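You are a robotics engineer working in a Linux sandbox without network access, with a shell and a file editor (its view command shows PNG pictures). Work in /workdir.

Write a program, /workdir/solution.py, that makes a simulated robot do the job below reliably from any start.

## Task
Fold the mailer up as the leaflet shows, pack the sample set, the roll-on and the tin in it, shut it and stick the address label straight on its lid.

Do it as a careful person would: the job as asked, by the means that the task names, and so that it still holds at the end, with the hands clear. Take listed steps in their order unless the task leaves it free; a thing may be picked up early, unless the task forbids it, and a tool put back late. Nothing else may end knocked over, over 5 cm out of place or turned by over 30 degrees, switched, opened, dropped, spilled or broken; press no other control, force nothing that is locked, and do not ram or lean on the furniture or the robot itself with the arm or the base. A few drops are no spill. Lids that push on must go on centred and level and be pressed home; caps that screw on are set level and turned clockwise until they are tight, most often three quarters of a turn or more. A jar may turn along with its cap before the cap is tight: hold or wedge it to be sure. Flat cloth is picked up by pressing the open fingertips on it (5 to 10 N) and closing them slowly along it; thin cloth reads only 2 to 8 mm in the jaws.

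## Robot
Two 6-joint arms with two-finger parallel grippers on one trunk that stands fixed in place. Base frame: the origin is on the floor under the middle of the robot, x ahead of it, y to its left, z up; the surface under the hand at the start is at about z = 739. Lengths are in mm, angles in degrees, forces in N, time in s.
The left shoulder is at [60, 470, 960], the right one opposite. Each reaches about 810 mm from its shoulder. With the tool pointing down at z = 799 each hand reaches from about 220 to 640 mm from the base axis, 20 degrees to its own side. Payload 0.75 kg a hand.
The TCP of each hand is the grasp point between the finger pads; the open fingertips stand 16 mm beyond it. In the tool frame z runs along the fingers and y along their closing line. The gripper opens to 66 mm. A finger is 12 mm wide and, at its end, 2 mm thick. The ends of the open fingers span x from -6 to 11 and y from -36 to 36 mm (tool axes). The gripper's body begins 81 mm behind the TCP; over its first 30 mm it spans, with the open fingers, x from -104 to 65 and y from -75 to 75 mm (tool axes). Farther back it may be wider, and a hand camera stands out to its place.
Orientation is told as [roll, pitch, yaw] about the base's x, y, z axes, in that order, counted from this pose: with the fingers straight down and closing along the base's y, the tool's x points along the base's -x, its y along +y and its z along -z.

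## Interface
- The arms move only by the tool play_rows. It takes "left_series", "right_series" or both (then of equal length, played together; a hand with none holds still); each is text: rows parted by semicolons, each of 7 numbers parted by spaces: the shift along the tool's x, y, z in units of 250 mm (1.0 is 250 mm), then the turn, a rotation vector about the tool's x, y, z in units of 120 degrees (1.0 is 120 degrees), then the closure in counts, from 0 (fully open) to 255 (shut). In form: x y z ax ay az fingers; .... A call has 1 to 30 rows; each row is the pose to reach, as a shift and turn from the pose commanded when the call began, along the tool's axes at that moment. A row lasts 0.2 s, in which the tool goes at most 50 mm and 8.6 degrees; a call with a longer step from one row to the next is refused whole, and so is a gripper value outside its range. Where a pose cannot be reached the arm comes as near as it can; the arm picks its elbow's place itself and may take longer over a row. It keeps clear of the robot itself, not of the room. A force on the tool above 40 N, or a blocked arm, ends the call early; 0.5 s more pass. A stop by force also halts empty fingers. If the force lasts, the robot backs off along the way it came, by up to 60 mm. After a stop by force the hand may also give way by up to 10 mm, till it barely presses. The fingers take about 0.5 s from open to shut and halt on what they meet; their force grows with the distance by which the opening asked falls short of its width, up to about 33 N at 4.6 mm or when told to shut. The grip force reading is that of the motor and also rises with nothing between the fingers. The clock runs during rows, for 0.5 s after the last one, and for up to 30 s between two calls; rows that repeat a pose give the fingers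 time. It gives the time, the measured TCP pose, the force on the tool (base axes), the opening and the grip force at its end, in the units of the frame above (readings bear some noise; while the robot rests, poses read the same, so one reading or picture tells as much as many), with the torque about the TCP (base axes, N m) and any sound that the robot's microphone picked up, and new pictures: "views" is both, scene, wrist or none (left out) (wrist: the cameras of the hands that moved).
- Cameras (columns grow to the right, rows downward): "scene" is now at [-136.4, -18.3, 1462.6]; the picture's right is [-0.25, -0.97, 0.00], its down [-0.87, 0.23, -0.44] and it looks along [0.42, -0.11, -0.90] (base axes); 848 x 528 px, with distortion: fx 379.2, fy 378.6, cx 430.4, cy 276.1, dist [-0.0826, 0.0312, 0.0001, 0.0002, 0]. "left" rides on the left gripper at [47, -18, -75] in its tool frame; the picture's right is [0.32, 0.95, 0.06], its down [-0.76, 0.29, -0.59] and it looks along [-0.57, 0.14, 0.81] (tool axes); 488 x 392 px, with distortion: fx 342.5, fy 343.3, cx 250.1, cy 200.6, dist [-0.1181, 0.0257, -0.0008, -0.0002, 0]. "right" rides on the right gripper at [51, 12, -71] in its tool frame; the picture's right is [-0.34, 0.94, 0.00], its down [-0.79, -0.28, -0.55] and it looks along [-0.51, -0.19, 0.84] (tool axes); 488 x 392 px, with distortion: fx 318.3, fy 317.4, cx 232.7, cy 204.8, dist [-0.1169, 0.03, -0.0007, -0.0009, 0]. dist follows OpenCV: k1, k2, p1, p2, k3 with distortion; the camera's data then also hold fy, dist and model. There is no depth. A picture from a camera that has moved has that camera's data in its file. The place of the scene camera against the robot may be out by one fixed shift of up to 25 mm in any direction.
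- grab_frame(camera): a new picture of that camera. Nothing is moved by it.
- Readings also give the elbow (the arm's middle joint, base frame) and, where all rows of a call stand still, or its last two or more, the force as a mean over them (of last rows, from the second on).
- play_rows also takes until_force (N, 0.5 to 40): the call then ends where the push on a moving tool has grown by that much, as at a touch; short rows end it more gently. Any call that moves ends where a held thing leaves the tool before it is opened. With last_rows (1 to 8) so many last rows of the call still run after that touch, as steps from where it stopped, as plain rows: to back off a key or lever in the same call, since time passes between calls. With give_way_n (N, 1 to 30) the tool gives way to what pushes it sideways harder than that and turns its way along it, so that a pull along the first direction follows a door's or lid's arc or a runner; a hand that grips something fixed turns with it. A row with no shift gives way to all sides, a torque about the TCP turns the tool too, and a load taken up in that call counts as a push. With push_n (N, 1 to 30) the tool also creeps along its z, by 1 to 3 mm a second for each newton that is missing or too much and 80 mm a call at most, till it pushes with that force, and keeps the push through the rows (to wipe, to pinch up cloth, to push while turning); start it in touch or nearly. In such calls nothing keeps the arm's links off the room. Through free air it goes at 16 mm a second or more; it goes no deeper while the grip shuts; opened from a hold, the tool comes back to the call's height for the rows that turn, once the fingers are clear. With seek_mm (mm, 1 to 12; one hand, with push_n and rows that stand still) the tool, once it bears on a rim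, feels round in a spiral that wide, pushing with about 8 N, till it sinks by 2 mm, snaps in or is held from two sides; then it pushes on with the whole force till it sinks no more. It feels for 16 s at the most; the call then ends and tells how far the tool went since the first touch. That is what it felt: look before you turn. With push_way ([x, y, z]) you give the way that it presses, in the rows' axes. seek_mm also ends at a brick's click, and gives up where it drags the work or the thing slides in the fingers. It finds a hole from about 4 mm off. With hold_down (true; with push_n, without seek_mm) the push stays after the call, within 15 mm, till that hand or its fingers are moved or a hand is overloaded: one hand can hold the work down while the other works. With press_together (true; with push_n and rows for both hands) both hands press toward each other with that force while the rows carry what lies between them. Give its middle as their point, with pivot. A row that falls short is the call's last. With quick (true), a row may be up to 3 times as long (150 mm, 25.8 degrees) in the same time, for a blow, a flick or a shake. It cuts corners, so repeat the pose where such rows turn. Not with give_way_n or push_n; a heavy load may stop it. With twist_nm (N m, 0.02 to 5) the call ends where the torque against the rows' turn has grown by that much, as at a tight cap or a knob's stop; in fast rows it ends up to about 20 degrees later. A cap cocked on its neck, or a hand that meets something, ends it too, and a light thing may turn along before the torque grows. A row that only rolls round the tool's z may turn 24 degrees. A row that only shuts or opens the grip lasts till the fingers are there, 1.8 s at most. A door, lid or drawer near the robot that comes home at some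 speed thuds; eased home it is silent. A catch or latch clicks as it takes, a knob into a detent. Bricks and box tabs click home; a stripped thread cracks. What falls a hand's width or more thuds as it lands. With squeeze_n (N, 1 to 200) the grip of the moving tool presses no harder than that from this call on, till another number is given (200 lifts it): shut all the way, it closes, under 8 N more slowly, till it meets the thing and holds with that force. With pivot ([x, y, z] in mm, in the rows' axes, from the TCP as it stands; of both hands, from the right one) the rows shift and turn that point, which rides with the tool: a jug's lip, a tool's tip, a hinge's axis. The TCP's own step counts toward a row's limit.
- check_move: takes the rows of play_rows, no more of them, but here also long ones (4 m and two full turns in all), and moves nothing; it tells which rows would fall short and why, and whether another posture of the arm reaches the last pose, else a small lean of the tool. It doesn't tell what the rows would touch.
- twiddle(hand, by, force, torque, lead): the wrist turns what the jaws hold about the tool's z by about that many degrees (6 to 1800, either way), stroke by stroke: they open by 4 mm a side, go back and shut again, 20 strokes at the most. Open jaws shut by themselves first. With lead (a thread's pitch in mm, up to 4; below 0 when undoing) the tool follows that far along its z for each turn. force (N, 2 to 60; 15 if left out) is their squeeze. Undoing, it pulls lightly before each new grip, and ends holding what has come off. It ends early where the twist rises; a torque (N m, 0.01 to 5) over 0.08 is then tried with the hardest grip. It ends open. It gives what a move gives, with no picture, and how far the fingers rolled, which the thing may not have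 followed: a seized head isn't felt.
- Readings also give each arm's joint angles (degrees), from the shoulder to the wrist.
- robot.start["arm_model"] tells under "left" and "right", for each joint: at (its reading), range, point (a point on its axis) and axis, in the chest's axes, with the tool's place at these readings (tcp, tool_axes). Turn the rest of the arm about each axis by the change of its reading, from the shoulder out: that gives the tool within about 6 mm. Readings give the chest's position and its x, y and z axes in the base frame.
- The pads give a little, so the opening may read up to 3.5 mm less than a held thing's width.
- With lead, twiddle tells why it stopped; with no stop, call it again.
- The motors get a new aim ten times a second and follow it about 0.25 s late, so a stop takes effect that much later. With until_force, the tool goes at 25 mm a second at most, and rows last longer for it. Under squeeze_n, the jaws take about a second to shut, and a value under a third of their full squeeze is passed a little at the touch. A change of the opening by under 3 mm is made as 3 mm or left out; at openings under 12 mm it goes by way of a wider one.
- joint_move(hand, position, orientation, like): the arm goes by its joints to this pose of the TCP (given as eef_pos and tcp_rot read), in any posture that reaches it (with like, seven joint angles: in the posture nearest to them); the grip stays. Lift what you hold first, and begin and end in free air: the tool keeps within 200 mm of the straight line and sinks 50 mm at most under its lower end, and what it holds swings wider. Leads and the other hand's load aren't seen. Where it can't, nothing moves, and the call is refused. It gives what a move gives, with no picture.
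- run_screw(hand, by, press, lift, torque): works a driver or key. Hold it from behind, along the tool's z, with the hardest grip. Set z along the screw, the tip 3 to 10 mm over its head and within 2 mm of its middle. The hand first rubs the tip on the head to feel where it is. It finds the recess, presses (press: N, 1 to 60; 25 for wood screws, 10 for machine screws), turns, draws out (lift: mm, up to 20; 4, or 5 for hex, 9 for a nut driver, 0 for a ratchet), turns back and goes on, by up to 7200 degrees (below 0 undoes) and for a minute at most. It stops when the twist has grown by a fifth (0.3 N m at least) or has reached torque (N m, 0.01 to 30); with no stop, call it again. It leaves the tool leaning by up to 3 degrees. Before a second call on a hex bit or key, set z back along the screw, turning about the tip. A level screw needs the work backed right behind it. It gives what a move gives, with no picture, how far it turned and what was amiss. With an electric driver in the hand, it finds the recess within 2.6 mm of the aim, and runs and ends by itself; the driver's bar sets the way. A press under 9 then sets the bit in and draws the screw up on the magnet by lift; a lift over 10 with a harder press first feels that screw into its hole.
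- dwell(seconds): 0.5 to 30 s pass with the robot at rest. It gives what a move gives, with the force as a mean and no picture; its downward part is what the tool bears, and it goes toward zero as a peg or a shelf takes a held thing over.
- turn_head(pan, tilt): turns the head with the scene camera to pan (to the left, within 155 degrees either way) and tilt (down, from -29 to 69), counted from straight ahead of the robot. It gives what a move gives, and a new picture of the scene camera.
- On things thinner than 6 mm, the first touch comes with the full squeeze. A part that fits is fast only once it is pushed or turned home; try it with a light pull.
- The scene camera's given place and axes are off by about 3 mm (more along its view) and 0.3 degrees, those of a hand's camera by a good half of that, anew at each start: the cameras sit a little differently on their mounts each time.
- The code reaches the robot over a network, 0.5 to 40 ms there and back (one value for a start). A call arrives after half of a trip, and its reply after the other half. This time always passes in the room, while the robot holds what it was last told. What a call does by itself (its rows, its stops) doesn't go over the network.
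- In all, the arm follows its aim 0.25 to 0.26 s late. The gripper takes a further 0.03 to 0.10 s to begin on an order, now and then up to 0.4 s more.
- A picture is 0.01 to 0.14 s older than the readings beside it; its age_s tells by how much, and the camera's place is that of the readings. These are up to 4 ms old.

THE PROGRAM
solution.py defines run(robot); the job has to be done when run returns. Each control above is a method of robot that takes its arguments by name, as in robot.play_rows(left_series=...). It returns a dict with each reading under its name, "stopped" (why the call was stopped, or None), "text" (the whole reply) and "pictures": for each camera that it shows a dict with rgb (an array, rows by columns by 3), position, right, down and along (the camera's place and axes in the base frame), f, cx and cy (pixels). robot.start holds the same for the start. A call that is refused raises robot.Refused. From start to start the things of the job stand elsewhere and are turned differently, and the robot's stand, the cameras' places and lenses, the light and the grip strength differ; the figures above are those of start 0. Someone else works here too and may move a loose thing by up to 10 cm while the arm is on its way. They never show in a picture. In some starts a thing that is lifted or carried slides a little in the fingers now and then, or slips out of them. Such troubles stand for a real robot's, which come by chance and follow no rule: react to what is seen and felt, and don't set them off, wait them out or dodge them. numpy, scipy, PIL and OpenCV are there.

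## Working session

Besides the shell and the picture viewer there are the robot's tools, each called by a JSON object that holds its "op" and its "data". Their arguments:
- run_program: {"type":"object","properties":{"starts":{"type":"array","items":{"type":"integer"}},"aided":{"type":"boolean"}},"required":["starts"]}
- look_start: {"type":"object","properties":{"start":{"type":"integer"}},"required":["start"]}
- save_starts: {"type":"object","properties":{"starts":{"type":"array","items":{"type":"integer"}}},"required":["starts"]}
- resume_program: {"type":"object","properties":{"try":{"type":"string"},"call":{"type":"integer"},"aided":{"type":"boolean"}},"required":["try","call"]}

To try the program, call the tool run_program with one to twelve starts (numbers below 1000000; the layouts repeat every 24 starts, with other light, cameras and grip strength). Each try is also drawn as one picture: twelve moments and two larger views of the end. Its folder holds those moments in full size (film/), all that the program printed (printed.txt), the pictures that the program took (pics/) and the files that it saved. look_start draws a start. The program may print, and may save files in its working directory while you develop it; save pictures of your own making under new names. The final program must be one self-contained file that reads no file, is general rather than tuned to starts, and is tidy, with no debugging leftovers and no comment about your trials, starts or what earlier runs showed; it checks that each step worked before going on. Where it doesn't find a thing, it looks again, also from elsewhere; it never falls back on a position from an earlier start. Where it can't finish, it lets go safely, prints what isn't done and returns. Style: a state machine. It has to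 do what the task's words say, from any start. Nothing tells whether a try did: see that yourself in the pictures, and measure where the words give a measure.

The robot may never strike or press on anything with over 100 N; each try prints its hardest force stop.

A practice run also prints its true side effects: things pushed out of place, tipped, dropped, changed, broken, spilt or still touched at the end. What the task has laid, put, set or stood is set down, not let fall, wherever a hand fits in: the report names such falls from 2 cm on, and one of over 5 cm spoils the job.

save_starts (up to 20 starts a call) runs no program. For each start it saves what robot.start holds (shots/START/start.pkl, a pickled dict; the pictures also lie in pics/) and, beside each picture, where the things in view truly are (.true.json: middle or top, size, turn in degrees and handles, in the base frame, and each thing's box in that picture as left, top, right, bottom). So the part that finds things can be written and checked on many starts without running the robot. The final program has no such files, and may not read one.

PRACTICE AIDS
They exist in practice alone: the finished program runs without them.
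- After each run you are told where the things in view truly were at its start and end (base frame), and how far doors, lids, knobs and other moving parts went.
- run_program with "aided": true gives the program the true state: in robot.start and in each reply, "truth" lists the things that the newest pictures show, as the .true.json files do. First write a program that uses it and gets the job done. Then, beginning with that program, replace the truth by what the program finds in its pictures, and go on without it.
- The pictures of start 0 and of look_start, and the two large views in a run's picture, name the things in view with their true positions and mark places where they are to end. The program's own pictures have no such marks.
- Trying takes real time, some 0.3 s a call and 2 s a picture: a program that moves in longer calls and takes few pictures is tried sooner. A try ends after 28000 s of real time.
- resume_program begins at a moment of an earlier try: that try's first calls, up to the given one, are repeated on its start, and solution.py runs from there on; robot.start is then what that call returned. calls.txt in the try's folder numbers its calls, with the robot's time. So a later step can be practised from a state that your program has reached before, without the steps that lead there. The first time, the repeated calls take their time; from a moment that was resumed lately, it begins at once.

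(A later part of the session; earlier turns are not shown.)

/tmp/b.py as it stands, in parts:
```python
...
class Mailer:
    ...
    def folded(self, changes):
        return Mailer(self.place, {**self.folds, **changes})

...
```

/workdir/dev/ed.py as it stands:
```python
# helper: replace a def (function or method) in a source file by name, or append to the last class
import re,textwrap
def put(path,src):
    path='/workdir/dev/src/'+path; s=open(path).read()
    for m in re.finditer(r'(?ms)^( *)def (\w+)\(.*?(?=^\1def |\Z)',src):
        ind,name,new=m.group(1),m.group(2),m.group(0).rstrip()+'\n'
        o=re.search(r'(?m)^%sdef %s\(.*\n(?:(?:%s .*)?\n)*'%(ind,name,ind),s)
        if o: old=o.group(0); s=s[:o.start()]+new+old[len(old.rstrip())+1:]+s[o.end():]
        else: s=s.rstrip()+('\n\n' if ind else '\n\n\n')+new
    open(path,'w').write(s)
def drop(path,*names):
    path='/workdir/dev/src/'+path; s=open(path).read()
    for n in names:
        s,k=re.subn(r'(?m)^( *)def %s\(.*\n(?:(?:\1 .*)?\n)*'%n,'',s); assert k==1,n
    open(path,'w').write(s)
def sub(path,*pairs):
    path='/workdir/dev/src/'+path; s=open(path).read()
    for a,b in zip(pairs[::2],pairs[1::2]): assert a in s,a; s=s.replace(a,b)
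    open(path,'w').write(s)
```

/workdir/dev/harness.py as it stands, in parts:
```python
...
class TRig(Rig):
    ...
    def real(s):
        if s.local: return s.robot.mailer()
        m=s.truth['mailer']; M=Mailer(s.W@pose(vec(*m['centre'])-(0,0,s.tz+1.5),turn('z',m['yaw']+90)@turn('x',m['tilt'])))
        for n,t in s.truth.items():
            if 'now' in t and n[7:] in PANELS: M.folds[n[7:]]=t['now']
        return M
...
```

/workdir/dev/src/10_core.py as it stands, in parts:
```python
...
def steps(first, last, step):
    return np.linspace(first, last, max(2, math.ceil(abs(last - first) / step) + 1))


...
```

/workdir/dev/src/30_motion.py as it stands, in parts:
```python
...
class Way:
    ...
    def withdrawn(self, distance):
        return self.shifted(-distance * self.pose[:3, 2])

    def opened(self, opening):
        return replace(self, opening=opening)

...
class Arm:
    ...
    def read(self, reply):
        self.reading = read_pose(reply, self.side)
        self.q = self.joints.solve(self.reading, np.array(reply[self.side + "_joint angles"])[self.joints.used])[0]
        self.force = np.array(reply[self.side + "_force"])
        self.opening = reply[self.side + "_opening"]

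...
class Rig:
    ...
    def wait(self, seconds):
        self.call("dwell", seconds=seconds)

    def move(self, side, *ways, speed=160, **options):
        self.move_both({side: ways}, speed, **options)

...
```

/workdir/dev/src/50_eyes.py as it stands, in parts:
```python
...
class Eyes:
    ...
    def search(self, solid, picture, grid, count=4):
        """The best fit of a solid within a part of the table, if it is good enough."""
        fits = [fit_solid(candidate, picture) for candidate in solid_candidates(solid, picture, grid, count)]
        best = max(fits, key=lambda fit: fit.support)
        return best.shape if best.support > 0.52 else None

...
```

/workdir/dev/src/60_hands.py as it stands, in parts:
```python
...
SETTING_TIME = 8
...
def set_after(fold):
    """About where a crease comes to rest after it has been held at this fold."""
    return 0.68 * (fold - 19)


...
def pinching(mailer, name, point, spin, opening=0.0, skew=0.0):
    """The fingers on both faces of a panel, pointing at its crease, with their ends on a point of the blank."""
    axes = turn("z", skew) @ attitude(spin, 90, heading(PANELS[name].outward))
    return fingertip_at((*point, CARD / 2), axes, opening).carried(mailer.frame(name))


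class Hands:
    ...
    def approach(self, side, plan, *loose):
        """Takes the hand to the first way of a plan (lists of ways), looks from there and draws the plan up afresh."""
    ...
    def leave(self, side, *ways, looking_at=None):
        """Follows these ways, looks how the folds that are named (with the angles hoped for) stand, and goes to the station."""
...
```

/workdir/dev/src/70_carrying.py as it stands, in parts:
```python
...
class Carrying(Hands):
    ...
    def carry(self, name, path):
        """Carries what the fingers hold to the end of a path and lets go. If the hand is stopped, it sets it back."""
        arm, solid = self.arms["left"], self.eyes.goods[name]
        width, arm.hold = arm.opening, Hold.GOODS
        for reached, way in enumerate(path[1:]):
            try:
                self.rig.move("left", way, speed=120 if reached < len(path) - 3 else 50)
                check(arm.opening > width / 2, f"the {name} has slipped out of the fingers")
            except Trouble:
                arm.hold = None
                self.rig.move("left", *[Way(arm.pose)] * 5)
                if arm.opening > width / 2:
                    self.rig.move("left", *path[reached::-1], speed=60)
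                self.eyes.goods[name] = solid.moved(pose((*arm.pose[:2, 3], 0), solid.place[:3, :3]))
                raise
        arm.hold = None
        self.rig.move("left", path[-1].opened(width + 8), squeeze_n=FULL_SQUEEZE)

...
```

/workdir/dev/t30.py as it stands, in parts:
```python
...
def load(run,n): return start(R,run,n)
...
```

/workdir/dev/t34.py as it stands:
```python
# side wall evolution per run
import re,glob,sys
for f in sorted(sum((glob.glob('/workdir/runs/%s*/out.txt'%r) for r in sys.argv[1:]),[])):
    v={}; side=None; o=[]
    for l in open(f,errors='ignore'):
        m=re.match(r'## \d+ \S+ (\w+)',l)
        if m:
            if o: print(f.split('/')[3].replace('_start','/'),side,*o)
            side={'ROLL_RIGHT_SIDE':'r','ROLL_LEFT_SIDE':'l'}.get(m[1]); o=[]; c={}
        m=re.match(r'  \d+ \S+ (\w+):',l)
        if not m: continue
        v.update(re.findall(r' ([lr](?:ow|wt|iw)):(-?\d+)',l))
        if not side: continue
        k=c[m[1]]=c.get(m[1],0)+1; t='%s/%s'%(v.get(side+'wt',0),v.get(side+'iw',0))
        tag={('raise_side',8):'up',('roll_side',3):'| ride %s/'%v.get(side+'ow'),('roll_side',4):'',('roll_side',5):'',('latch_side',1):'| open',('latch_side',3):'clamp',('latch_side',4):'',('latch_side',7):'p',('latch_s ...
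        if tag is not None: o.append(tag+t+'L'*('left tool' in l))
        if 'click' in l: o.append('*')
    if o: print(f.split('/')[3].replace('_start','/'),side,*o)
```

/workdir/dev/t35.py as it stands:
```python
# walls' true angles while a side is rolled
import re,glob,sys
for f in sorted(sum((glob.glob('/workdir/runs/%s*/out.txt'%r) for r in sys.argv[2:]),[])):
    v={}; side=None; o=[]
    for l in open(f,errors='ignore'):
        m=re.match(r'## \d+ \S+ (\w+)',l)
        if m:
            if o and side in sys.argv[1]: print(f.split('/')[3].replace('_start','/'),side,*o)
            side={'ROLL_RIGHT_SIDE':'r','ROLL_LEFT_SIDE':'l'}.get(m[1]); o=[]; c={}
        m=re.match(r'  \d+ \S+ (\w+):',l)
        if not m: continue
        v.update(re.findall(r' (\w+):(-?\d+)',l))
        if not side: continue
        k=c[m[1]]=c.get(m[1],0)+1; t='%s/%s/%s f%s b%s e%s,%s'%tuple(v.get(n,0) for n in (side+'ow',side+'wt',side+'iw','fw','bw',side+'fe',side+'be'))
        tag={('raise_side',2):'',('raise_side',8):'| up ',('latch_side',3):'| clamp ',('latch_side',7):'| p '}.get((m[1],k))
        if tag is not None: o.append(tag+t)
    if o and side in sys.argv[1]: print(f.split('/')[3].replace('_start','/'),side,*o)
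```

{"op": "run_program", "data": {"starts": [9,4,24,25,26,27,29,30], "aided": true}}

```text
start 9: the program ran to its end; ended at 1106 s after 646 calls; force stops 0; side effects: none; picture: runs/063_start9/film.png
truly, at the start (base frame, mm): mailer middle [262.0, -52.0, 732.0], turned -126.0 degrees; sample set middle [572.0, 109.0, 739.0], turned 55.0 degrees; mailer inside top [265.0, -54.0, 734.0], turned -126.0 degrees; roll-on middle [447.0, 184.0, 739.0], turned -39.0 degrees; tin middle [259.0, 183.0, 739.0], turned 109.0 degrees; address label middle [542.0, -378.0, 806.0], turned -79.0 degrees; mailer back wall middle [339.0, -108.0, 732.0], turned to -0.0 degrees (shut 90.0, open 0.0); mailer left inner wall middle [387.0, 119.0, 732.0], turned to 0.0 degrees (shut 90.0, open 0.0); mailer lid middle [413.0, -163.0, 732.0], turned to -0.0 degrees (shut 90.0, open 0.0); mailer right back ear middle [266.0, -205.0, 732.0], turned to 0.0 degrees (shut 90.0, open 0.0); mailer left wall top middle [364.0, 88.0, 732.0], turned to 0.0 degrees (shut 90.0, open 0.0); mailer left back ear middle [409.0, -9.0, 732.0], turned to 0.0 degrees (shut 90.0, open 0.0); mailer right lid wing middle [346.0, -254.0, 732.0], turned to 0.0 degrees (shut 90.0, open 0.0); mailer left outer wall middle [341.0, 56.0, 732.0], turned to -0.0 degrees (shut 90.0, open 0.0); mailer right outer wall middle [183.0, -160.0, 732.0], turned to -0.0 degrees (shut 90.0, open 0.0); mailer left front ear middle [259.0, 101.0, 732.0], turned to -0.0 degrees (shut 90.0, open 0.0)
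truly, at the end (base frame, mm): address label middle [378.0, -31.0, 803.0], turned -90.0 degrees; mailer right wall top middle [374.0, -113.0, 803.0], turned to 92.8 degrees (shut 90.0, open 0.0); mailer left wall top middle [375.0, 78.0, 803.0], turned to 93.1 degrees (shut 90.0, open 0.0); mailer right outer wall middle [374.0, -116.0, 768.0], turned to 89.6 degrees (shut 90.0, open 0.0); mailer left outer wall middle [375.0, 81.0, 768.0], turned to 89.6 degrees (shut 90.0, open 0.0); mailer right inner wall middle [374.0, -109.0, 768.0], turned to 86.6 degrees (shut 90.0, open 0.0); mailer left inner wall middle [375.0, 74.0, 768.0], turned to 86.3 degrees (shut 90.0, open 0.0); label feeder middle [585.0, -370.0, 768.0], turned -79.0 degrees; mailer lid middle [375.0, -18.0, 801.0], turned to 91.4 degrees (shut 90.0, open 0.0); mailer front wall middle [315.0, -17.0, 768.0], turned to 89.4 degrees (shut 90.0, open 0.0); mailer tuck flap middle [318.0, -17.0, 767.0], turned to 88.3 degrees (shut 90.0, open 0.0); mailer back wall middle [433.0, -18.0, 768.0], turned to 90.9 degrees (shut 90.0, open 0.0); face cloth middle [301.0, -684.0, 757.0], its own corners [[276.0, -624.0, 736.0], [330.0, -725.0, 738.0], [359.0, -791.0, 736.0], [341.0, -641.0, 767.0]], 23% lying open
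truly, parts that move: mailer back wall turns from 90 (shut) to 0 (open) degrees: -0 at the start, -0 to 91.1 on the way, 90.9 at the end; mailer left inner wall turns from 90 (shut) to 0 (open) degrees: 0 at the start, 0 to 110.1 on the way, 86.3 at the end; mailer lid turns from 90 (shut) to 0 (open) degrees: -0 at the start, -0.8 to 91.4 on the way, 91.4 at the end; mailer right back ear turns from 90 (shut) to 0 (open) degrees: 0 at the start, 0 to 145.1 on the way, 89.5 at the end; mailer left wall top turns from 90 (shut) to 0 (open) degrees: 0 at the start, 0 to 94.2 on the way, 93.1 at the end; mailer left back ear turns from 90 (shut) to 0 (open) degrees: 0 at the start, 0 to 150.5 on the way, 89.5 at the end; mailer right lid wing turns from 90 (shut) to 0 (open) degrees: 0 at the start, -0.5 to 154.8 on the way, 89.2 at the end; mailer left outer wall turns from 90 (shut) to 0 (open) degrees: -0 at the start, -0 to 90.4 on the way, 89.6 at the end

start 4: the program ran to its end; ended at 1067 s after 641 calls; force stops 0; side effects: none; picture: runs/063_start4/film.png
truly, at the start (base frame, mm): mailer middle [293.0, -57.0, 733.0], turned -77.0 degrees; sample set middle [572.0, 235.0, 739.0], turned 12.0 degrees; mailer inside top [297.0, -56.0, 734.0], turned -77.0 degrees; roll-on middle [450.0, 205.0, 739.0], turned -68.0 degrees; tin middle [287.0, 223.0, 739.0], turned -86.0 degrees; address label middle [467.0, -390.0, 807.0], turned -63.0 degrees; mailer right back ear middle [410.0, -155.0, 733.0], turned to 0.0 degrees (shut 90.0, open 0.0); mailer right outer wall middle [322.0, -187.0, 733.0], turned to -0.0 degrees (shut 90.0, open 0.0); mailer right wall top middle [331.0, -225.0, 733.0], turned to 0.0 degrees (shut 90.0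, open 0.0); mailer right inner wall middle [339.0, -263.0, 733.0], turned to 0.0 degrees (shut 90.0, open 0.0); mailer right lid wing middle [501.0, -127.0, 733.0], turned to 0.0 degrees (shut 90.0, open 0.0); mailer back wall middle [386.0, -36.0, 733.0], turned to -0.0 degrees (shut 90.0, open 0.0); mailer right front ear middle [229.0, -195.0, 733.0], turned to -0.0 degrees (shut 90.0, open 0.0); mailer lid middle [476.0, -16.0, 733.0], turned to -0.0 degrees (shut 90.0, open 0.0); mailer left back ear middle [358.0, 82.0, 733.0], turned to 0.0 degrees (shut 90.0, open 0.0); mailer front wall middle [201.0, -77.0, 733.0], turned to 0.0 degrees (shut 90.0, open 0.0)
truly, at the end (base frame, mm): address label middle [388.0, -23.0, 804.0], turned -90.0 degrees; mailer left wall top middle [384.0, 87.0, 804.0], turned to 93.0 degrees (shut 90.0, open 0.0); mailer right wall top middle [384.0, -103.0, 804.0], turned to 93.4 degrees (shut 90.0, open 0.0); label feeder middle [506.0, -371.0, 769.0], turned -63.0 degrees; mailer left outer wall middle [384.0, 91.0, 769.0], turned to 89.6 degrees (shut 90.0, open 0.0); mailer right outer wall middle [384.0, -106.0, 769.0], turned to 89.6 degrees (shut 90.0, open 0.0); mailer left lid wing middle [385.0, 78.0, 775.0], turned to 92.5 degrees (shut 90.0, open 0.0); mailer left inner wall middle [384.0, 84.0, 769.0], turned to 86.4 degrees (shut 90.0, open 0.0); mailer right inner wall middle [384.0, -99.0, 769.0], turned to 86.0 degrees (shut 90.0, open 0.0); mailer lid middle [384.0, -8.0, 802.0], turned to 91.4 degrees (shut 90.0, open 0.0); mailer front wall middle [325.0, -8.0, 768.0], turned to 89.3 degrees (shut 90.0, open 0.0); mailer tuck flap middle [328.0, -8.0, 767.0], turned to 88.2 degrees (shut 90.0, open 0.0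); mailer back wall middle [442.0, -8.0, 769.0], turned to 90.9 degrees (shut 90.0, open 0.0); face cloth middle [340.0, -669.0, 758.0], its own corners [[316.0, -609.0, 736.0], [370.0, -710.0, 739.0], [399.0, -776.0, 736.0], [381.0, -626.0, 768.0]], 23% lying open
truly, parts that move: mailer right back ear turns from 90 (shut) to 0 (open) degrees: 0 at the start, 0 to 146.8 on the way, 89.5 at the end; mailer right outer wall turns from 90 (shut) to 0 (open) degrees: -0 at the start, -0.1 to 90.3 on the way, 89.6 at the end; mailer right wall top turns from 90 (shut) to 0 (open) degrees: 0 at the start, 0 to 94.8 on the way, 93.4 at the end; mailer right inner wall turns from 90 (shut) to 0 (open) degrees: 0 at the start, 0 to 109.8 on the way, 86 at the end; mailer right lid wing turns from 90 (shut) to 0 (open) degrees: 0 at the start, -1.1 to 155.4 on the way, 92.2 at the end; mailer back wall turns from 90 (shut) to 0 (open) degrees: -0 at the start, -0 to 91.1 on the way, 90.9 at the end; mailer right front ear turns from 90 (shut) to 0 (open) degrees: -0 at the start, -24.2 to 146.3 on the way, 89.5 at the end; mailer lid turns from 90 (shut) to 0 (open) degrees: -0 at the start, -0.9 to 91.4 on the way, 91.4 at the end

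start 24: the program ran to its end; ended at 1058 s after 635 calls; force stops 0; side effects: none; picture: runs/063_start24/film.png
truly, at the start (base frame, mm): mailer middle [309.0, -64.0, 741.0], turned -104.0 degrees; sample set middle [464.0, 198.0, 747.0], turned 57.0 degrees; mailer inside top [313.0, -65.0, 742.0], turned -104.0 degrees; roll-on middle [317.0, 266.0, 748.0], turned -45.0 degrees; tin middle [563.0, 298.0, 747.0], turned 45.0 degrees; address label middle [395.0, -345.0, 815.0], turned -109.0 degrees; mailer right outer wall middle [277.0, -194.0, 741.0], turned to -0.0 degrees (shut 90.0, open 0.0); mailer right back ear middle [370.0, -204.0, 741.0], turned to 0.0 degrees (shut 90.0, open 0.0); mailer left inner wall middle [359.0, 141.0, 741.0], turned to 0.0 degrees (shut 90.0, open 0.0); mailer back wall middle [401.0, -86.0, 741.0], turned to -0.0 degrees (shut 90.0, open 0.0); mailer right wall top middle [268.0, -232.0, 741.0], turned to 0.0 degrees (shut 90.0, open 0.0); mailer left wall top middle [350.0, 104.0, 741.0], turned to 0.0 degrees (shut 90.0, open 0.0); mailer right inner wall middle [258.0, -269.0, 741.0], turned to 0.0 degrees (shut 90.0, open 0.0); mailer front wall middle [217.0, -41.0, 741.0], turned to 0.0 degrees (shut 90.0, open 0.0); mailer right lid wing middle [464.0, -219.0, 741.0], turned to 0.0 degrees (shut 90.0, open 0.0); mailer left outer wall middle [341.0, 66.0, 741.0], turned to -0.0 degrees (shut 90.0, open 0.0)
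truly, at the end (base frame, mm): address label middle [387.0, -33.0, 812.0], turned -91.0 degrees; label feeder middle [436.0, -359.0, 777.0], turned -109.0 degrees; mailer right wall top middle [384.0, -113.0, 812.0], turned to 93.6 degrees (shut 90.0, open 0.0); mailer left wall top middle [384.0, 78.0, 812.0], turned to 92.9 degrees (shut 90.0, open 0.0); mailer right outer wall middle [384.0, -116.0, 777.0], turned to 89.6 degrees (shut 90.0, open 0.0); mailer left outer wall middle [384.0, 81.0, 777.0], turned to 89.6 degrees (shut 90.0, open 0.0); mailer right inner wall middle [384.0, -109.0, 776.0], turned to 85.8 degrees (shut 90.0, open 0.0); mailer left inner wall middle [384.0, 74.0, 776.0], turned to 86.5 degrees (shut 90.0, open 0.0); mailer lid middle [384.0, -18.0, 809.0], turned to 91.3 degrees (shut 90.0, open 0.0); mailer front wall middle [325.0, -17.0, 776.0], turned to 89.3 degrees (shut 90.0, open 0.0); mailer tuck flap middle [328.0, -17.0, 775.0], turned to 88.3 degrees (shut 90.0, open 0.0); mailer back wall middle [442.0, -18.0, 776.0], turned to 91.0 degrees (shut 90.0, open 0.0); face cloth middle [332.0, -625.0, 765.0], its own corners [[304.0, -567.0, 744.0], [364.0, -664.0, 747.0], [397.0, -727.0, 744.0], [369.0, -579.0, 776.0]], 23% lying open
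truly, parts that move: mailer right outer wall turns from 90 (shut) to 0 (open) degrees: -0 at the start, -0.1 to 90 on the way, 89.6 at the end; mailer right back ear turns from 90 (shut) to 0 (open) degrees: 0 at the start, 0 to 148.4 on the way, 89.5 at the end; mailer left inner wall turns from 90 (shut) to 0 (open) degrees: 0 at the start, 0 to 109.9 on the way, 86.5 at the end; mailer back wall turns from 90 (shut) to 0 (open) degrees: -0 at the start, -0 to 91.1 on the way, 91 at the end; mailer right wall top turns from 90 (shut) to 0 (open) degrees: 0 at the start, 0 to 94.8 on the way, 93.6 at the end; mailer left wall top turns from 90 (shut) to 0 (open) degrees: 0 at the start, 0 to 94.3 on the way, 92.9 at the end; mailer right inner wall turns from 90 (shut) to 0 (open) degrees: 0 at the start, 0 to 110.9 on the way, 85.8 at the end; mailer front wall turns from 90 (shut) to 0 (open) degrees: 0 at the start, 0 to 146.3 on the way, 89.3 at the end

start 25: the program ran to its end; ended at 1072 s after 646 calls; force stops 0; side effects: none; picture: runs/063_start25/film.png
truly, at the start (base frame, mm): mailer middle [313.0, -30.0, 736.0], turned -92.0 degrees; sample set middle [516.0, 222.0, 742.0], turned 88.0 degrees; mailer inside top [317.0, -30.0, 737.0], turned -92.0 degrees; roll-on middle [388.0, 293.0, 743.0], turned -89.0 degrees; tin middle [230.0, 226.0, 742.0], turned -37.0 degrees; address label middle [429.0, -353.0, 809.0], turned -64.0 degrees; mailer front wall middle [219.0, -27.0, 736.0], turned to 0.0 degrees (shut 90.0, open 0.0); mailer right outer wall middle [308.0, -164.0, 736.0], turned to -0.0 degrees (shut 90.0, open 0.0); mailer right front ear middle [215.0, -148.0, 736.0], turned to -0.0 degrees (shut 90.0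, open 0.0); mailer back wall middle [407.0, -33.0, 736.0], turned to -0.0 degrees (shut 90.0, open 0.0); mailer left inner wall middle [320.0, 181.0, 736.0], turned to 0.0 degrees (shut 90.0, open 0.0); mailer right wall top middle [307.0, -203.0, 736.0], turned to 0.0 degrees (shut 90.0, open 0.0); mailer right back ear middle [402.0, -155.0, 736.0], turned to 0.0 degrees (shut 90.0, open 0.0); mailer left wall top middle [319.0, 143.0, 736.0], turned to 0.0 degrees (shut 90.0, open 0.0); mailer left front ear middle [224.0, 94.0, 736.0], turned to -0.0 degrees (shut 90.0, open 0.0); mailer left outer wall middle [317.0, 104.0, 736.0], turned to -0.0 degrees (shut 90.0, open 0.0)
truly, at the end (base frame, mm): address label middle [382.0, -32.0, 806.0], turned -91.0 degrees; label feeder middle [468.0, -335.0, 772.0], turned -64.0 degrees; mailer right wall top middle [377.0, -112.0, 806.0], turned to 92.7 degrees (shut 90.0, open 0.0); mailer left wall top middle [380.0, 78.0, 806.0], turned to 93.1 degrees (shut 90.0, open 0.0); mailer right outer wall middle [377.0, -116.0, 771.0], turned to 89.6 degrees (shut 90.0, open 0.0); mailer left outer wall middle [380.0, 81.0, 771.0], turned to 89.6 degrees (shut 90.0, open 0.0); mailer right inner wall middle [377.0, -109.0, 771.0], turned to 86.7 degrees (shut 90.0, open 0.0); mailer left inner wall middle [380.0, 74.0, 771.0], turned to 86.3 degrees (shut 90.0, open 0.0); mailer lid middle [379.0, -17.0, 804.0], turned to 91.3 degrees (shut 90.0, open 0.0); mailer front wall middle [319.0, -16.0, 771.0], turned to 89.3 degrees (shut 90.0, open 0.0); mailer tuck flap middle [322.0, -16.0, 770.0], turned to 88.3 degrees (shut 90.0, open 0.0); mailer back wall middle [437.0, -18.0, 771.0], turned to 91.0 degrees (shut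 90.0, open 0.0); face cloth middle [365.0, -628.0, 760.0], its own corners [[338.0, -570.0, 739.0], [398.0, -667.0, 741.0], [431.0, -731.0, 739.0], [403.0, -582.0, 770.0]], 23% lying open
truly, parts that move: mailer front wall turns from 90 (shut) to 0 (open) degrees: 0 at the start, 0 to 147.2 on the way, 89.3 at the end; mailer right outer wall turns from 90 (shut) to 0 (open) degrees: -0 at the start, -0.1 to 90.5 on the way, 89.6 at the end; mailer right front ear turns from 90 (shut) to 0 (open) degrees: -0 at the start, -25.3 to 144.4 on the way, 89.5 at the end; mailer back wall turns from 90 (shut) to 0 (open) degrees: -0 at the start, -0 to 91.1 on the way, 91 at the end; mailer left inner wall turns from 90 (shut) to 0 (open) degrees: 0 at the start, 0 to 109.6 on the way, 86.3 at the end; mailer right wall top turns from 90 (shut) to 0 (open) degrees: 0 at the start, 0 to 94.1 on the way, 92.7 at the end; mailer right back ear turns from 90 (shut) to 0 (open) degrees: 0 at the start, 0 to 147.5 on the way, 89.5 at the end; mailer left wall top turns from 90 (shut) to 0 (open) degrees: 0 at the start, 0 to 94.2 on the way, 93.1 at the end

start 26: the program ran to its end; ended at 1115 s after 660 calls; force stops 0; side effects: none; picture: runs/063_start26/film.png
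truly, at the start (base frame, mm): mailer middle [315.0, -145.0, 733.0], turned -105.0 degrees; sample set middle [534.0, 1.0, 740.0], turned -124.0 degrees; mailer inside top [319.0, -146.0, 735.0], turned -105.0 degrees; roll-on middle [581.0, 124.0, 740.0], turned -154.0 degrees; tin middle [327.0, 152.0, 739.0], turned 53.0 degrees; address label middle [487.0, -443.0, 807.0], turned -127.0 degrees; mailer right back ear middle [374.0, -286.0, 733.0], turned to 0.0 degrees (shut 90.0, open 0.0); mailer right lid wing middle [467.0, -303.0, 733.0], turned to 0.0 degrees (shut 90.0, open 0.0); mailer left inner wall middle [369.0, 59.0, 733.0], turned to 0.0 degrees (shut 90.0, open 0.0); label feeder middle [522.0, -469.0, 769.0], turned -127.0 degrees; mailer left wall top middle [360.0, 22.0, 733.0], turned to -0.0 degrees (shut 90.0, open 0.0); mailer right wall top middle [270.0, -312.0, 733.0], turned to -0.0 degrees (shut 90.0, open 0.0); mailer right outer wall middle [280.0, -274.0, 733.0], turned to 0.0 degrees (shut 90.0, open 0.0); mailer left outer wall middle [349.0, -15.0, 733.0], turned to 0.0 degrees (shut 90.0, open 0.0); mailer right inner wall middle [260.0, -349.0, 733.0], turned to -0.0 degrees (shut 90.0, open 0.0); mailer left front ear middle [256.0, -4.0, 733.0], turned to 0.0 degrees (shut 90.0, open 0.0)
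truly, at the end (base frame, mm): address label middle [377.0, -33.0, 804.0], turned -90.0 degrees; mailer left wall top middle [374.0, 76.0, 804.0], turned to 93.5 degrees (shut 90.0, open 0.0); mailer right wall top middle [374.0, -114.0, 804.0], turned to 93.2 degrees (shut 90.0, open 0.0); mailer left outer wall middle [374.0, 79.0, 769.0], turned to 89.6 degrees (shut 90.0, open 0.0); mailer right outer wall middle [374.0, -118.0, 769.0], turned to 89.6 degrees (shut 90.0, open 0.0); mailer left inner wall middle [374.0, 72.0, 769.0], turned to 85.9 degrees (shut 90.0, open 0.0); mailer right inner wall middle [374.0, -111.0, 769.0], turned to 86.2 degrees (shut 90.0, open 0.0); label feeder middle [522.0, -469.0, 769.0], turned -127.0 degrees; mailer lid middle [374.0, -19.0, 802.0], turned to 91.3 degrees (shut 90.0, open 0.0); mailer front wall middle [314.0, -19.0, 769.0], turned to 89.3 degrees (shut 90.0, open 0.0); mailer tuck flap middle [317.0, -19.0, 768.0], turned to 88.4 degrees (shut 90.0, open 0.0); mailer back wall middle [432.0, -19.0, 769.0], turned to 91.1 degrees (shut 90.0, open 0.0)
truly, parts that move: mailer right back ear turns from 90 (shut) to 0 (open) degrees: 0 at the start, 0 to 146.8 on the way, 89.5 at the end; mailer right lid wing turns from 90 (shut) to 0 (open) degrees: 0 at the start, -0.3 to 153.6 on the way, 91.2 at the end; mailer left inner wall turns from 90 (shut) to 0 (open) degrees: 0 at the start, 0 to 110.7 on the way, 85.9 at the end; mailer left wall top turns from 90 (shut) to 0 (open) degrees: -0 at the start, -0 to 94.6 on the way, 93.5 at the end; mailer right wall top turns from 90 (shut) to 0 (open) degrees: -0 at the start, -0 to 98.1 on the way, 93.2 at the end; mailer right outer wall turns from 90 (shut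) to 0 (open) degrees: 0 at the start, 0 to 90.3 on the way, 89.6 at the end; mailer left outer wall turns from 90 (shut) to 0 (open) degrees: 0 at the start, 0 to 90.3 on the way, 89.6 at the end; mailer right inner wall turns from 90 (shut) to 0 (open) degrees: -0 at the start, -0 to 110 on the way, 86.2 at the end

start 27: the program ran to its end; ended at 1102 s after 659 calls; force stops 0; side effects: none; picture: runs/063_start27/film.png
truly, at the start (base frame, mm): mailer middle [299.0, -94.0, 739.0], turned -110.0 degrees; sample set middle [258.0, 148.0, 745.0], turned -150.0 degrees; mailer inside top [303.0, -95.0, 740.0], turned -110.0 degrees; roll-on middle [559.0, 128.0, 745.0], turned 41.0 degrees; tin middle [407.0, 166.0, 745.0], turned 37.0 degrees; address label middle [394.0, -421.0, 812.0], turned -113.0 degrees; mailer right back ear middle [345.0, -240.0, 739.0], turned to 0.0 degrees (shut 90.0, open 0.0); mailer back wall middle [388.0, -126.0, 739.0], turned to -0.0 degrees (shut 90.0, open 0.0); mailer right lid wing middle [437.0, -264.0, 739.0], turned to 0.0 degrees (shut 90.0, open 0.0); mailer lid middle [475.0, -158.0, 739.0], turned to -0.0 degrees (shut 90.0, open 0.0); mailer right outer wall middle [253.0, -220.0, 739.0], turned to -0.0 degrees (shut 90.0, open 0.0); mailer left front ear middle [253.0, 52.0, 739.0], turned to -0.0 degrees (shut 90.0, open 0.0); mailer left wall top middle [358.0, 69.0, 739.0], turned to 0.0 degrees (shut 90.0, open 0.0); mailer left outer wall middle [344.0, 32.0, 739.0], turned to -0.0 degrees (shut 90.0, open 0.0); mailer right wall top middle [240.0, -257.0, 739.0], turned to 0.0 degrees (shut 90.0, open 0.0); mailer left inner wall middle [371.0, 105.0, 739.0], turned to 0.0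 degrees (shut 90.0, open 0.0)
truly, at the end (base frame, mm): address label middle [375.0, -26.0, 809.0], turned -90.0 degrees; mailer right wall top middle [372.0, -108.0, 810.0], turned to 92.9 degrees (shut 90.0, open 0.0); mailer left wall top middle [373.0, 83.0, 810.0], turned to 93.1 degrees (shut 90.0, open 0.0); label feeder middle [433.0, -438.0, 775.0], turned -113.0 degrees; mailer right outer wall middle [372.0, -111.0, 774.0], turned to 89.6 degrees (shut 90.0, open 0.0); mailer left outer wall middle [373.0, 86.0, 774.0], turned to 89.6 degrees (shut 90.0, open 0.0); mailer right inner wall middle [372.0, -104.0, 774.0], turned to 86.5 degrees (shut 90.0, open 0.0); mailer left inner wall middle [373.0, 79.0, 774.0], turned to 86.4 degrees (shut 90.0, open 0.0); mailer lid middle [373.0, -13.0, 807.0], turned to 91.5 degrees (shut 90.0, open 0.0); mailer front wall middle [313.0, -12.0, 774.0], turned to 89.4 degrees (shut 90.0, open 0.0); mailer tuck flap middle [316.0, -12.0, 773.0], turned to 88.1 degrees (shut 90.0, open 0.0); mailer back wall middle [431.0, -13.0, 774.0], turned to 90.8 degrees (shut 90.0, open 0.0); mailer leaflet middle [734.0, -119.0, 870.0], turned -93.0 degrees
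truly, parts that move: mailer right back ear turns from 90 (shut) to 0 (open) degrees: 0 at the start, 0 to 147.4 on the way, 89.5 at the end; mailer back wall turns from 90 (shut) to 0 (open) degrees: -0 at the start, -0 to 91.4 on the way, 90.8 at the end; mailer right lid wing turns from 90 (shut) to 0 (open) degrees: 0 at the start, -1.1 to 155.9 on the way, 92.8 at the end; mailer lid turns from 90 (shut) to 0 (open) degrees: -0 at the start, -1.2 to 91.5 on the way, 91.5 at the end; mailer right outer wall turns from 90 (shut) to 0 (open) degrees: -0 at the start, -0.1 to 90.3 on the way, 89.6 at the end; mailer left front ear turns from 90 (shut) to 0 (open) degrees: -0 at the start, -27.8 to 144.9 on the way, 89.5 at the end; mailer left wall top turns from 90 (shut) to 0 (open) degrees: 0 at the start, 0 to 94.1 on the way, 93.1 at the end; mailer left outer wall turns from 90 (shut) to 0 (open) degrees: -0 at the start, -0 to 90.4 on the way, 89.6 at the end

start 29: the program ran to its end; ended at 1121 s after 682 calls; force stops 0; side effects: none; picture: runs/063_start29/film.png
truly, at the start (base frame, mm): mailer middle [307.0, 11.0, 747.0], turned -60.0 degrees; sample set middle [546.0, 281.0, 753.0], turned 144.0 degrees; mailer inside top [311.0, 13.0, 748.0], turned -60.0 degrees; roll-on middle [366.0, 305.0, 753.0], turned 157.0 degrees; tin middle [291.0, 273.0, 754.0], turned -108.0 degrees; address label middle [414.0, -347.0, 820.0], turned -95.0 degrees; mailer right outer wall middle [374.0, -106.0, 747.0], turned to -0.0 degrees (shut 90.0, open 0.0); mailer right wall top middle [394.0, -139.0, 747.0], turned to 0.0 degrees (shut 90.0, open 0.0); mailer right front ear middle [287.0, -141.0, 747.0], turned to -0.0 degrees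 (shut 90.0, open 0.0); mailer right back ear middle [449.0, -48.0, 747.0], turned to 0.0 degrees (shut 90.0, open 0.0); mailer front wall middle [226.0, -36.0, 747.0], turned to 0.0 degrees (shut 90.0, open 0.0); mailer right inner wall middle [413.0, -172.0, 747.0], turned to 0.0 degrees (shut 90.0, open 0.0); mailer back wall middle [390.0, 58.0, 747.0], turned to -0.0 degrees (shut 90.0, open 0.0); mailer left back ear middle [328.0, 162.0, 747.0], turned to 0.0 degrees (shut 90.0, open 0.0); mailer right lid wing middle [527.0, 6.0, 747.0], turned to 0.0 degrees (shut 90.0, open 0.0); mailer left lid wing middle [413.0, 202.0, 747.0], turned to 0.0 degrees (shut 90.0, open 0.0)
truly, at the end (base frame, mm): address label middle [380.0, -28.0, 817.0], turned -92.0 degrees; label feeder middle [457.0, -351.0, 783.0], turned -95.0 degrees; mailer left wall top middle [382.0, 82.0, 817.0], turned to 93.0 degrees (shut 90.0, open 0.0); mailer right wall top middle [376.0, -109.0, 817.0], turned to 94.4 degrees (shut 90.0, open 0.0); mailer left outer wall middle [382.0, 85.0, 782.0], turned to 89.6 degrees (shut 90.0, open 0.0); mailer right outer wall middle [376.0, -112.0, 782.0], turned to 89.6 degrees (shut 90.0, open 0.0); mailer left inner wall middle [382.0, 78.0, 782.0], turned to 86.4 degrees (shut 90.0, open 0.0); mailer right inner wall middle [376.0, -105.0, 782.0], turned to 85.0 degrees (shut 90.0, open 0.0); mailer lid middle [379.0, -14.0, 815.0], turned to 91.3 degrees (shut 90.0, open 0.0); mailer front wall middle [319.0, -12.0, 782.0], turned to 89.3 degrees (shut 90.0, open 0.0); mailer tuck flap middle [322.0, -12.0, 781.0], turned to 88.4 degrees (shut 90.0, open 0.0); mailer back wall middle [437.0, -15.0, 782.0], turned to 91.0 degrees (shut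 90.0, open 0.0); face cloth middle [353.0, -653.0, 771.0], its own corners [[322.0, -596.0, 750.0], [387.0, -690.0, 752.0], [424.0, -752.0, 750.0], [388.0, -605.0, 781.0]], 23% lying open
truly, parts that move: mailer right outer wall turns from 90 (shut) to 0 (open) degrees: -0 at the start, -0 to 90.3 on the way, 89.6 at the end; mailer right wall top turns from 90 (shut) to 0 (open) degrees: 0 at the start, 0 to 94.7 on the way, 94.4 at the end; mailer right front ear turns from 90 (shut) to 0 (open) degrees: -0 at the start, -26.3 to 144.9 on the way, 89.5 at the end; mailer right back ear turns from 90 (shut) to 0 (open) degrees: 0 at the start, 0 to 150.1 on the way, 89.5 at the end; mailer front wall turns from 90 (shut) to 0 (open) degrees: 0 at the start, 0 to 147.5 on the way, 89.3 at the end; mailer right inner wall turns from 90 (shut) to 0 (open) degrees: 0 at the start, 0 to 110.2 on the way, 85 at the end; mailer back wall turns from 90 (shut) to 0 (open) degrees: -0 at the start, -0 to 91.2 on the way, 91 at the end; mailer left back ear turns from 90 (shut) to 0 (open) degrees: 0 at the start, 0 to 145.4 on the way, 89.5 at the end

start 30: the program ran to its end; ended at 1070 s after 646 calls; force stops 0; side effects: none; picture: runs/063_start30/film.png
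truly, at the start (base frame, mm): mailer middle [319.0, -123.0, 739.0], turned -93.0 degrees; sample set middle [458.0, 139.0, 745.0], turned 5.0 degrees; mailer inside top [323.0, -123.0, 740.0], turned -93.0 degrees; roll-on middle [575.0, 141.0, 745.0], turned -42.0 degrees; tin middle [327.0, 273.0, 745.0], turned 152.0 degrees; address label middle [470.0, -358.0, 813.0], turned -128.0 degrees; mailer left inner wall middle [331.0, 88.0, 739.0], turned to 0.0 degrees (shut 90.0, open 0.0); mailer left wall top middle [329.0, 50.0, 739.0], turned to 0.0 degrees (shut 90.0, open 0.0); mailer right back ear middle [405.0, -249.0, 739.0], turned to 0.0 degrees (shut 90.0, open 0.0); mailer right outer wall middle [311.0, -256.0, 739.0], turned to -0.0 degrees (shut 90.0, open 0.0); mailer back wall middle [413.0, -128.0, 739.0], turned to -0.0 degrees (shut 90.0, open 0.0); mailer left outer wall middle [326.0, 11.0, 739.0], turned to -0.0 degrees (shut 90.0, open 0.0); mailer right wall top middle [309.0, -295.0, 739.0], turned to 0.0 degrees (shut 90.0, open 0.0); mailer left back ear middle [419.0, -7.0, 739.0], turned to 0.0 degrees (shut 90.0, open 0.0); mailer right lid wing middle [500.0, -246.0, 739.0], turned to 0.0 degrees (shut 90.0, open 0.0); mailer right inner wall middle [307.0, -333.0, 739.0], turned to 0.0 degrees (shut 90.0, open 0.0)
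truly, at the end (base frame, mm): address label middle [370.0, -22.0, 810.0], turned -90.0 degrees; mailer right wall top middle [367.0, -102.0, 810.0], turned to 91.2 degrees (shut 90.0, open 0.0); mailer left wall top middle [367.0, 89.0, 810.0], turned to 93.2 degrees (shut 90.0, open 0.0); mailer right outer wall middle [367.0, -105.0, 775.0], turned to 89.6 degrees (shut 90.0, open 0.0); mailer left outer wall middle [367.0, 92.0, 775.0], turned to 89.6 degrees (shut 90.0, open 0.0); mailer right inner wall middle [367.0, -98.0, 775.0], turned to 88.2 degrees (shut 90.0, open 0.0); label feeder middle [504.0, -384.0, 775.0], turned -128.0 degrees; mailer left inner wall middle [367.0, 85.0, 774.0], turned to 86.2 degrees (shut 90.0, open 0.0); mailer lid middle [367.0, -6.0, 807.0], turned to 91.3 degrees (shut 90.0, open 0.0); mailer front wall middle [308.0, -6.0, 774.0], turned to 89.3 degrees (shut 90.0, open 0.0); mailer tuck flap middle [311.0, -6.0, 773.0], turned to 88.4 degrees (shut 90.0, open 0.0); mailer back wall middle [426.0, -6.0, 774.0], turned to 91.0 degrees (shut 90.0, open 0.0); face cloth middle [320.0, -663.0, 763.0], its own corners [[297.0, -603.0, 742.0], [349.0, -705.0, 745.0], [376.0, -771.0, 742.0], [361.0, -621.0, 774.0]], 23% lying open
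truly, parts that move: mailer left inner wall turns from 90 (shut) to 0 (open) degrees: 0 at the start, 0 to 110 on the way, 86.2 at the end; mailer left wall top turns from 90 (shut) to 0 (open) degrees: 0 at the start, 0 to 94.3 on the way, 93.2 at the end; mailer right back ear turns from 90 (shut) to 0 (open) degrees: 0 at the start, 0 to 149.3 on the way, 89.5 at the end; mailer right outer wall turns from 90 (shut) to 0 (open) degrees: -0 at the start, -0.1 to 90.3 on the way, 89.6 at the end; mailer back wall turns from 90 (shut) to 0 (open) degrees: -0 at the start, -0 to 91.7 on the way, 91 at the end; mailer left outer wall turns from 90 (shut) to 0 (open) degrees: -0 at the start, -0.1 to 90.3 on the way, 89.6 at the end; mailer right wall top turns from 90 (shut) to 0 (open) degrees: 0 at the start, 0 to 91.7 on the way, 91.2 at the end; mailer left back ear turns from 90 (shut) to 0 (open) degrees: 0 at the start, 0 to 146.3 on the way, 89.6 at the end
```

```bash
cd /workdir/dev; ./ov 063; ./fin 063; python3 t35.py r 063; python3 t34.py 063 | grep " r "
```

```text
063_start4 639 END State.DONE
063_start9 645 END State.DONE
063_start24 634 END State.DONE
063_start25 644 END State.DONE
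063_start26 107 LAY_OUT: left hand out of reach, approached as far as the arm can: row 4 (row 4: the arm can't take that pose from this posture; s; 659 END State.DONE
063_start27 658 END State.DONE
063_start29 681 END State.DONE
063_start30 645 END State.DONE
063_start4 (375 -7 y0) liw:86 rwt:93 riw:86 s(2,-51,10 y1 t0) r(2,2,10 y1 t0) t(1,51,10 y10 t0) a(3,-15,72 y0 t2) thuds 0 stops 0
063_start9 (379 -18 y-1) lwt:93 liw:86 llw:93 riw:87 s(3,6,12 y0 t0) r(1,61,12 y0 t0) t(3,-53,12 y9 t0) a(2,-14,72 y1 t2) thuds 0 stops 0
063_start24 (382 -20 y0) liw:86 rwt:94 riw:86 s(-2,14,10 y0 t0) r(-2,69,12 y-2 t0) t(3,-48,10 y46 t0) a(2,-14,72 y-1 t2) thuds 0 stops 0
063_start25 (377 -18 y-1) lwt:93 liw:86 llw:93 riw:87 s(0,-51,10 y0 t0) r(1,1,12 y0 t0) t(-1,54,10 y-37 t0) a(2,-15,72 y0 t2) thuds 0 stops 0
063_start26 (375 -21 y0) lwt:94 liw:86 rwt:93 riw:86 s(1,-48,12 y0 t0) r(0,68,12 y0 t0) t(-1,14,10 y-26 t0) a(1,-12,72 y0 t2) thuds 0 stops 0
063_start27 (373 -10 y-1) lwt:93 liw:86 riw:86 s(4,-49,10 y2 t0) r(2,66,10 y-1 t0) t(4,13,10 y-2 t0) a(2,-15,72 y1 t2) thuds 0 stops 0
063_start29 (382 -15 y-2) liw:86 rwt:94 riw:85 s(0,-47,10 y1 t0) r(1,2,10 y1 t0) t(-8,50,12 y-9 t0) a(-1,-14,72 y0 t2) thuds 0 stops 0
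063_start30 (369 -8 y0) lwt:93 liw:86 llw:93 s(1,-53,10 y1 t0) r(1,2,10 y3 t0) t(-5,57,10 y51 t0) a(2,-16,72 y0 t2) thuds 0 stops 0
063/24 r 0/0/0 f80 b90 e86,86 | up 90/54/48 f81 b90 e90,86 | clamp 90/69/111 f84 b88 e90,90 | p 90/81/99 f87 b88 e90,90
063/25 r 0/0/0 f81 b91 e86,87 | up 90/62/38 f82 b90 e90,87 | clamp 90/69/112 f85 b90 e90,90 | p 90/74/107 f85 b90 e90,90
063/26 r 0/0/0 f83 b90 e86,87 | up 90/86/10 f84 b90 e90,87 | clamp 90/70/110 f86 b90 e90,90 | p 90/82/99 f86 b90 e90,90
063/27 r 0/0/0 f84 b90 e85,87 | up 90/90/10 f84 b90 e90,87 | clamp 90/70/110 f87 b89 e89,90 | p 90/81/99 f87 b89 e89,90
063/29 r 0/0/0 f82 b90 e86,88 | up 90/78/19 f83 b90 e90,88 | clamp 90/73/107 f86 b90 e90,90 | p 90/77/103 f86 b90 e90,90
063/30 r 0/0/0 f82 b90 e86,88 | up 90/68/35 f83 b90 e90,88 | clamp 90/69/111 f85 b90 e90,90 | p 90/70/110 f85 b90 e90,90
063/4 r 0/0/0 f83 b89 e87,87 | up 90/86/10 f84 b90 e90,87 | clamp 90/71/109 f86 b89 e89,90 | p 90/81/100 f87 b90 e89,90
063/9 r 0/0/0 f81 b89 e86,83 | up 90/63/37 f82 b90 e90,83 | clamp 90/75/106 f85 b90 e90,90 | p 90/81/100 f85 b90 e90,90
063/24 r up54/48 | ride 87/76/51 83/60L 90/75 | open89/67 clamp69/111 70/108 * p81/99 seat95/86
063/25 r up62/38 | ride 84/67/57 64/83 76/94 | open70/88 clamp69/112 65/110 p74/107 p77/103 p77/103 * seat94/86
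063/26 r up86/10 | ride 84/79/40 91/70L 98/64 | open96/62 clamp70/110 76/103 p82/99 * seat94/86
063/27 r up90/10 | ride 83/75/43 73/75L 91/73 | open82/77 clamp70/110 69/110 * p81/99 seat94/86
063/29 r up78/19 | ride 84/73/48 68/91L 84/83 | open77/79 clamp73/107 73/107 p77/103 * seat95/86
063/30 r up68/35 | ride 84/67/57 63/91L 76/93 | open70/86 clamp69/111 66/107 p70/110 p70/110 p72/108 * seat92/88
063/4 r up86/10 | ride 84/73/47 80/71L 95/68 | open89/69 clamp71/109 69/109 p81/100 * seat95/86
063/9 r up63/37 | ride 84/65/58 59/98L 76/104L | open75/104 clamp75/106 74/105 p81/100 * seat94/86
```

```bash
cd /workdir/dev; for r in 24 30 27; do grep -a -E "^  [0-9]+ .* (twist|raise_side|fold_front_wall:252)" ../runs/063_start$r/out.txt | head -18 | grep -a -E "fw|twist:35" | cut -c1-150; echo; done; grep -a -E "^  [0-9]+ .* (carry:1[89]|pack:)" ../runs/063_start24/out.txt | grep -a -E "\([0-9]+,-?[0-9]+,[0-9]{2} " | tail -16 | cut -c1-150
```

```text
  248 351s fold_front_wall:252 fw:86 lfe:-9 rfe:-9 [R lag -2,3,4 F -1,0,-4 o30]
  295 439s twist:350 (404 90 y3) fw:88 bw:90 lbe:6 rfe:139
  296 440s twist:350 (407 89 y4) fw:86 lbe:5 rfe:144 [R lag 6,-6,-1 F -5,-8,2 o4]
  297 448s twist:351 
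  298 454s twist:354 (404 91 y2) fw:80 lbe:7 rfe:86 [R lag -1,2,3 F 1,0,-3 o28]
  302 458s twist:354  [R lag 0,1,1 F 3,4,1 o28]
  312 475s raise_side:391 fw:81 row:90 rwt:52 riw:48 rfe:90 [R lag 3,0,3 F 0,-1,4 o65]

  248 351s fold_front_wall:252 fw:87 lfe:-10 rfe:-10 [R lag 0,1,4 F -1,0,-3 o29]
  295 437s twist:350 (399 38 y0) fw:89 lbe:8 rfe:138
  296 438s twist:350 (402 36 y2) fw:87 lbe:6 rfe:145 [R lag 7,-5,1 F -3,-6,2 o3]
  297 447s twist:351 lwt:0
  298 452s twist:354 (399 38 y0) lbe:8 rfe:86 [R lag 0,1,2 F -2,0,-3 o28]
  302 456s twist:354 fw:82 [R lag -1,0,1 F 3,4,0 o28]
  313 481s raise_side:392 fw:83 rwt:68 riw:35

  269 379s fold_front_wall:252 fw:87 lfe:-12 rfe:-12 [R lag -2,2,4 F -1,0,-2 o30]
  316 465s twist:350 (400 38 y0) fw:92 lbe:7 rfe:137
  317 466s twist:350 (402 38 y2) fw:90 lbe:6 rfe:143 [R lag 8,-7,1 F -6,-9,6 o3]
  318 475s twist:351 
  319 480s twist:354 (400 39 y0) lbe:7 rfe:85 [R lag 0,2,4 F 0,0,-4 o28]
  323 484s twist:354 fw:84 [R lag 0,-2,3 F 4,5,1 o28]

  127 160s carry:184 roll(490,313,18 y-90 t1) [L lag 1,1,0 F 2,-1,1 o28]
  426 727s carry:184 roll(489,311,40 y-89 t1) [L lag 0,1,0 F 0,0,-3 o28]
  433 740s carry:184 roll(382,44,24 y-177 t15) [L lag 0,2,-2 F -1,1,1 o28]
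  434 741s carry:184 (388 -16 y2) roll(382,45,14 y-177 t15) [L lag 0,3,-2 F -5,9,6 o28]
  435 742s carry:194 (387 -17 y2) roll(383,45,12 y-178 t0) [L lag 1,1,-1 F -3,6,3 o35]
  436 744s pack:232 (387 -17 y1) roll(382,46,12 y-178 t0) [L lag -1,0,3 F 1,-1,-3 o66]
  454 761s carry:184 tin(560,298,40 y46 t0) [L lag 0,0,1 F 0,0,-4 o46]
  461 772s carry:184 tin(392,-61,24 y46 t15) [L lag 3,4,-2 F 1,1,2 o46]
  462 773s carry:184 tin(391,-62,16 y46 t15) [L lag 2,3,-1 F -4,9,4 o46]
  463 774s carry:194 tin(391,-63,10 y47 t0) [L lag 1,2,-1 F -4,7,3 o54]
  464 776s pack:232 tin(390,-64,10 y47 t0) [L lag 1,-3,5 F 2,-4,-1 o66]
  482 794s carry:184 samp(541,192,42 y91 t0) [L lag 1,0,1 F 0,0,-3 o51]
  488 805s carry:184 samp(384,-6,98 y1 t0) [L lag -1,-1,0 F -7,10,0 o51]
  489 808s carry:184 samp(385,-4,20 y2 t0) [L lag 0,1,-1 F 1,-3,1 o51]
  490 808s carry:184 samp(384,-3,10 y2 t0) [L lag 0,2,-2 F -4,6,4 o51]
  491 810s carry:194 (387 -16 y1) roll(382,52,12 y180 t0) tin(391,-65,10 y47 t0) [L lag 0,1,-2 F -5,7,2 o59]
```

```bash
cd /workdir/dev; cat > e_.py <<'E'
from ed import *
put('60_hands.py','''
    def twist(self, side, name, point, spin, skew, far, lead=0.0):
        """Takes a flap by its faces, turns it well over, and lets go where it will come to rest.

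        The lead (degrees) takes the front wall inward against the push of its bent ear."""
        def grip(fold, opening=0.0, lead=0.0):
            rest, wall = self.mailer.folds[name], self.mailer.folds["front wall"]
            mailer = self.mailer.folded({name: fold, "front wall": np.interp(fold, (rest, rest + 30), (wall, min(wall, 88))) + lead})
            return pinching(mailer, name, point, spin, opening, skew)

        def plan():
            rest = self.mailer.folds[name]
            return ([grip(rest, 32).withdrawn(75), grip(rest, 32)],
                    [grip(fold, 0, np.interp(fold, (far - 55, far), (0, lead))) for fold in steps(rest, far, 6.5)])

        near, over = self.approach(side, plan, name)
        self.rig.move(side, *near, over[0], *over)
        self.rig.wait(SETTING_TIME)
        rest = min(far - 35, 90)
        back, free = [grip(fold, 0, lead) for fold in steps(far, rest, 6.5)], grip(rest - 6, 28, lead)
        self.leave(side, *back, free, free.withdrawn(80), looking_at={name: set_after(far - 4)})

    def twist_front_ear(self, side, far):
        wall_is_free = self.arms["right"].hold != Hold.FRONT_WALL
        self.twist(side, side + " front ear", (-107, SIDES[side] * 133), 0, SIDES[side] * 104, far, 10 * wall_is_free)
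''')
sub('70_carrying.py','opened(width + 8)','opened(width + 5.5)')
E
python3 e_.py; grep -a -E "^# [0-9]+ twist:354" ../runs/06[23]*/out.txt | grep -a rfe | cut -c9-120; cat t30.py; python3 - <<'E'
from t30 import *
import glob
for run in sorted(glob.glob('../runs/063*')):
    t=open(run+'/out.txt',errors='ignore').read(); n=int(re.search(r'## (\d+) \S+ ROLL_RIGHT',t)[1]); rig,J=load(run[8:],n+8); print(run[8:],'%.1f %.1f'%(J.eyes.mailer.folds['front wall'],rig.real().folds['front wall']),end=' | ')
E
```

```text
063_start24/out.txt:# 301 twist:354 (404 91 y2) rfe:86 ERR 0,-1,0 
063_start25/out.txt:# 301 twist:354 (400 67 y1) rfe:86 ERR 0,0,0 
063_start26/out.txt:# 326 twist:354 (396 39 y1) rfe:86 ERR 1,0,-1 
063_start27/out.txt:# 322 twist:354 (400 39 y0) rfe:85 ERR 0,0,1 
063_start29/out.txt:# 347 twist:354 (402 80 y2) rfe:86 ERR -1,0,0 
063_start30/out.txt:# 301 twist:354 (399 38 y0) rfe:86 ERR 0,0,1 
063_start4/out.txt:# 301 twist:354 (397 40 y1) rfe:87 ERR -1,-1,0 
063_start9/out.txt:# 305 twist:354 (399 40 y1) rfe:86 ERR 1,-1,0 
from harness import *
import glob
class R: start={}
def load(run,n): return start(R,run,n)
if __name__=='__main__':
  for run in sorted(glob.glob('../runs/05[89]*')):
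    try: rig,J=load(run[8:],130)
    except EOFError: continue
    print(run[8:],[a.offsets.round(1) for a in rig.arms.values()])
  rig,J=load('059_start2',326); H=J.folding
  for a in rig.arms.values(): a.offsets=np.zeros(6)
  for side,pl in (('right',(398,40)),('right',(398,110)),('right',(385,-10)),('left',(385,-10))):
    J.eyes.mailer=J.eyes.mailer.moved(spot(*pl)); s=SIDES[side]
    W=[H.side_finger(side,1,*k) for k in ((260,8,25,0),(225,36,42,0),(135,83,60,35),(86,86,69,58),(86,70,35,20),(90,60,15,10),(90,54,0,10),(90,12,0,10),(90,140,0,10))]; W.append(H.station(side,W[-1]))
    for seed in ((-150,-50,20),(30,50,-160)): qs(rig.arms[side],W,seed)
063_start24 80.0 80.4 | 063_start25 80.7 81.2 | 063_start26 83.0 83.3 | 063_start27 83.7 84.0 | 063_start29 82.5 82.4 | 063_start30 80.8 81.9 | 063_start4 82.8 82.9 | 063_start9 80.8 81.2 | 
```

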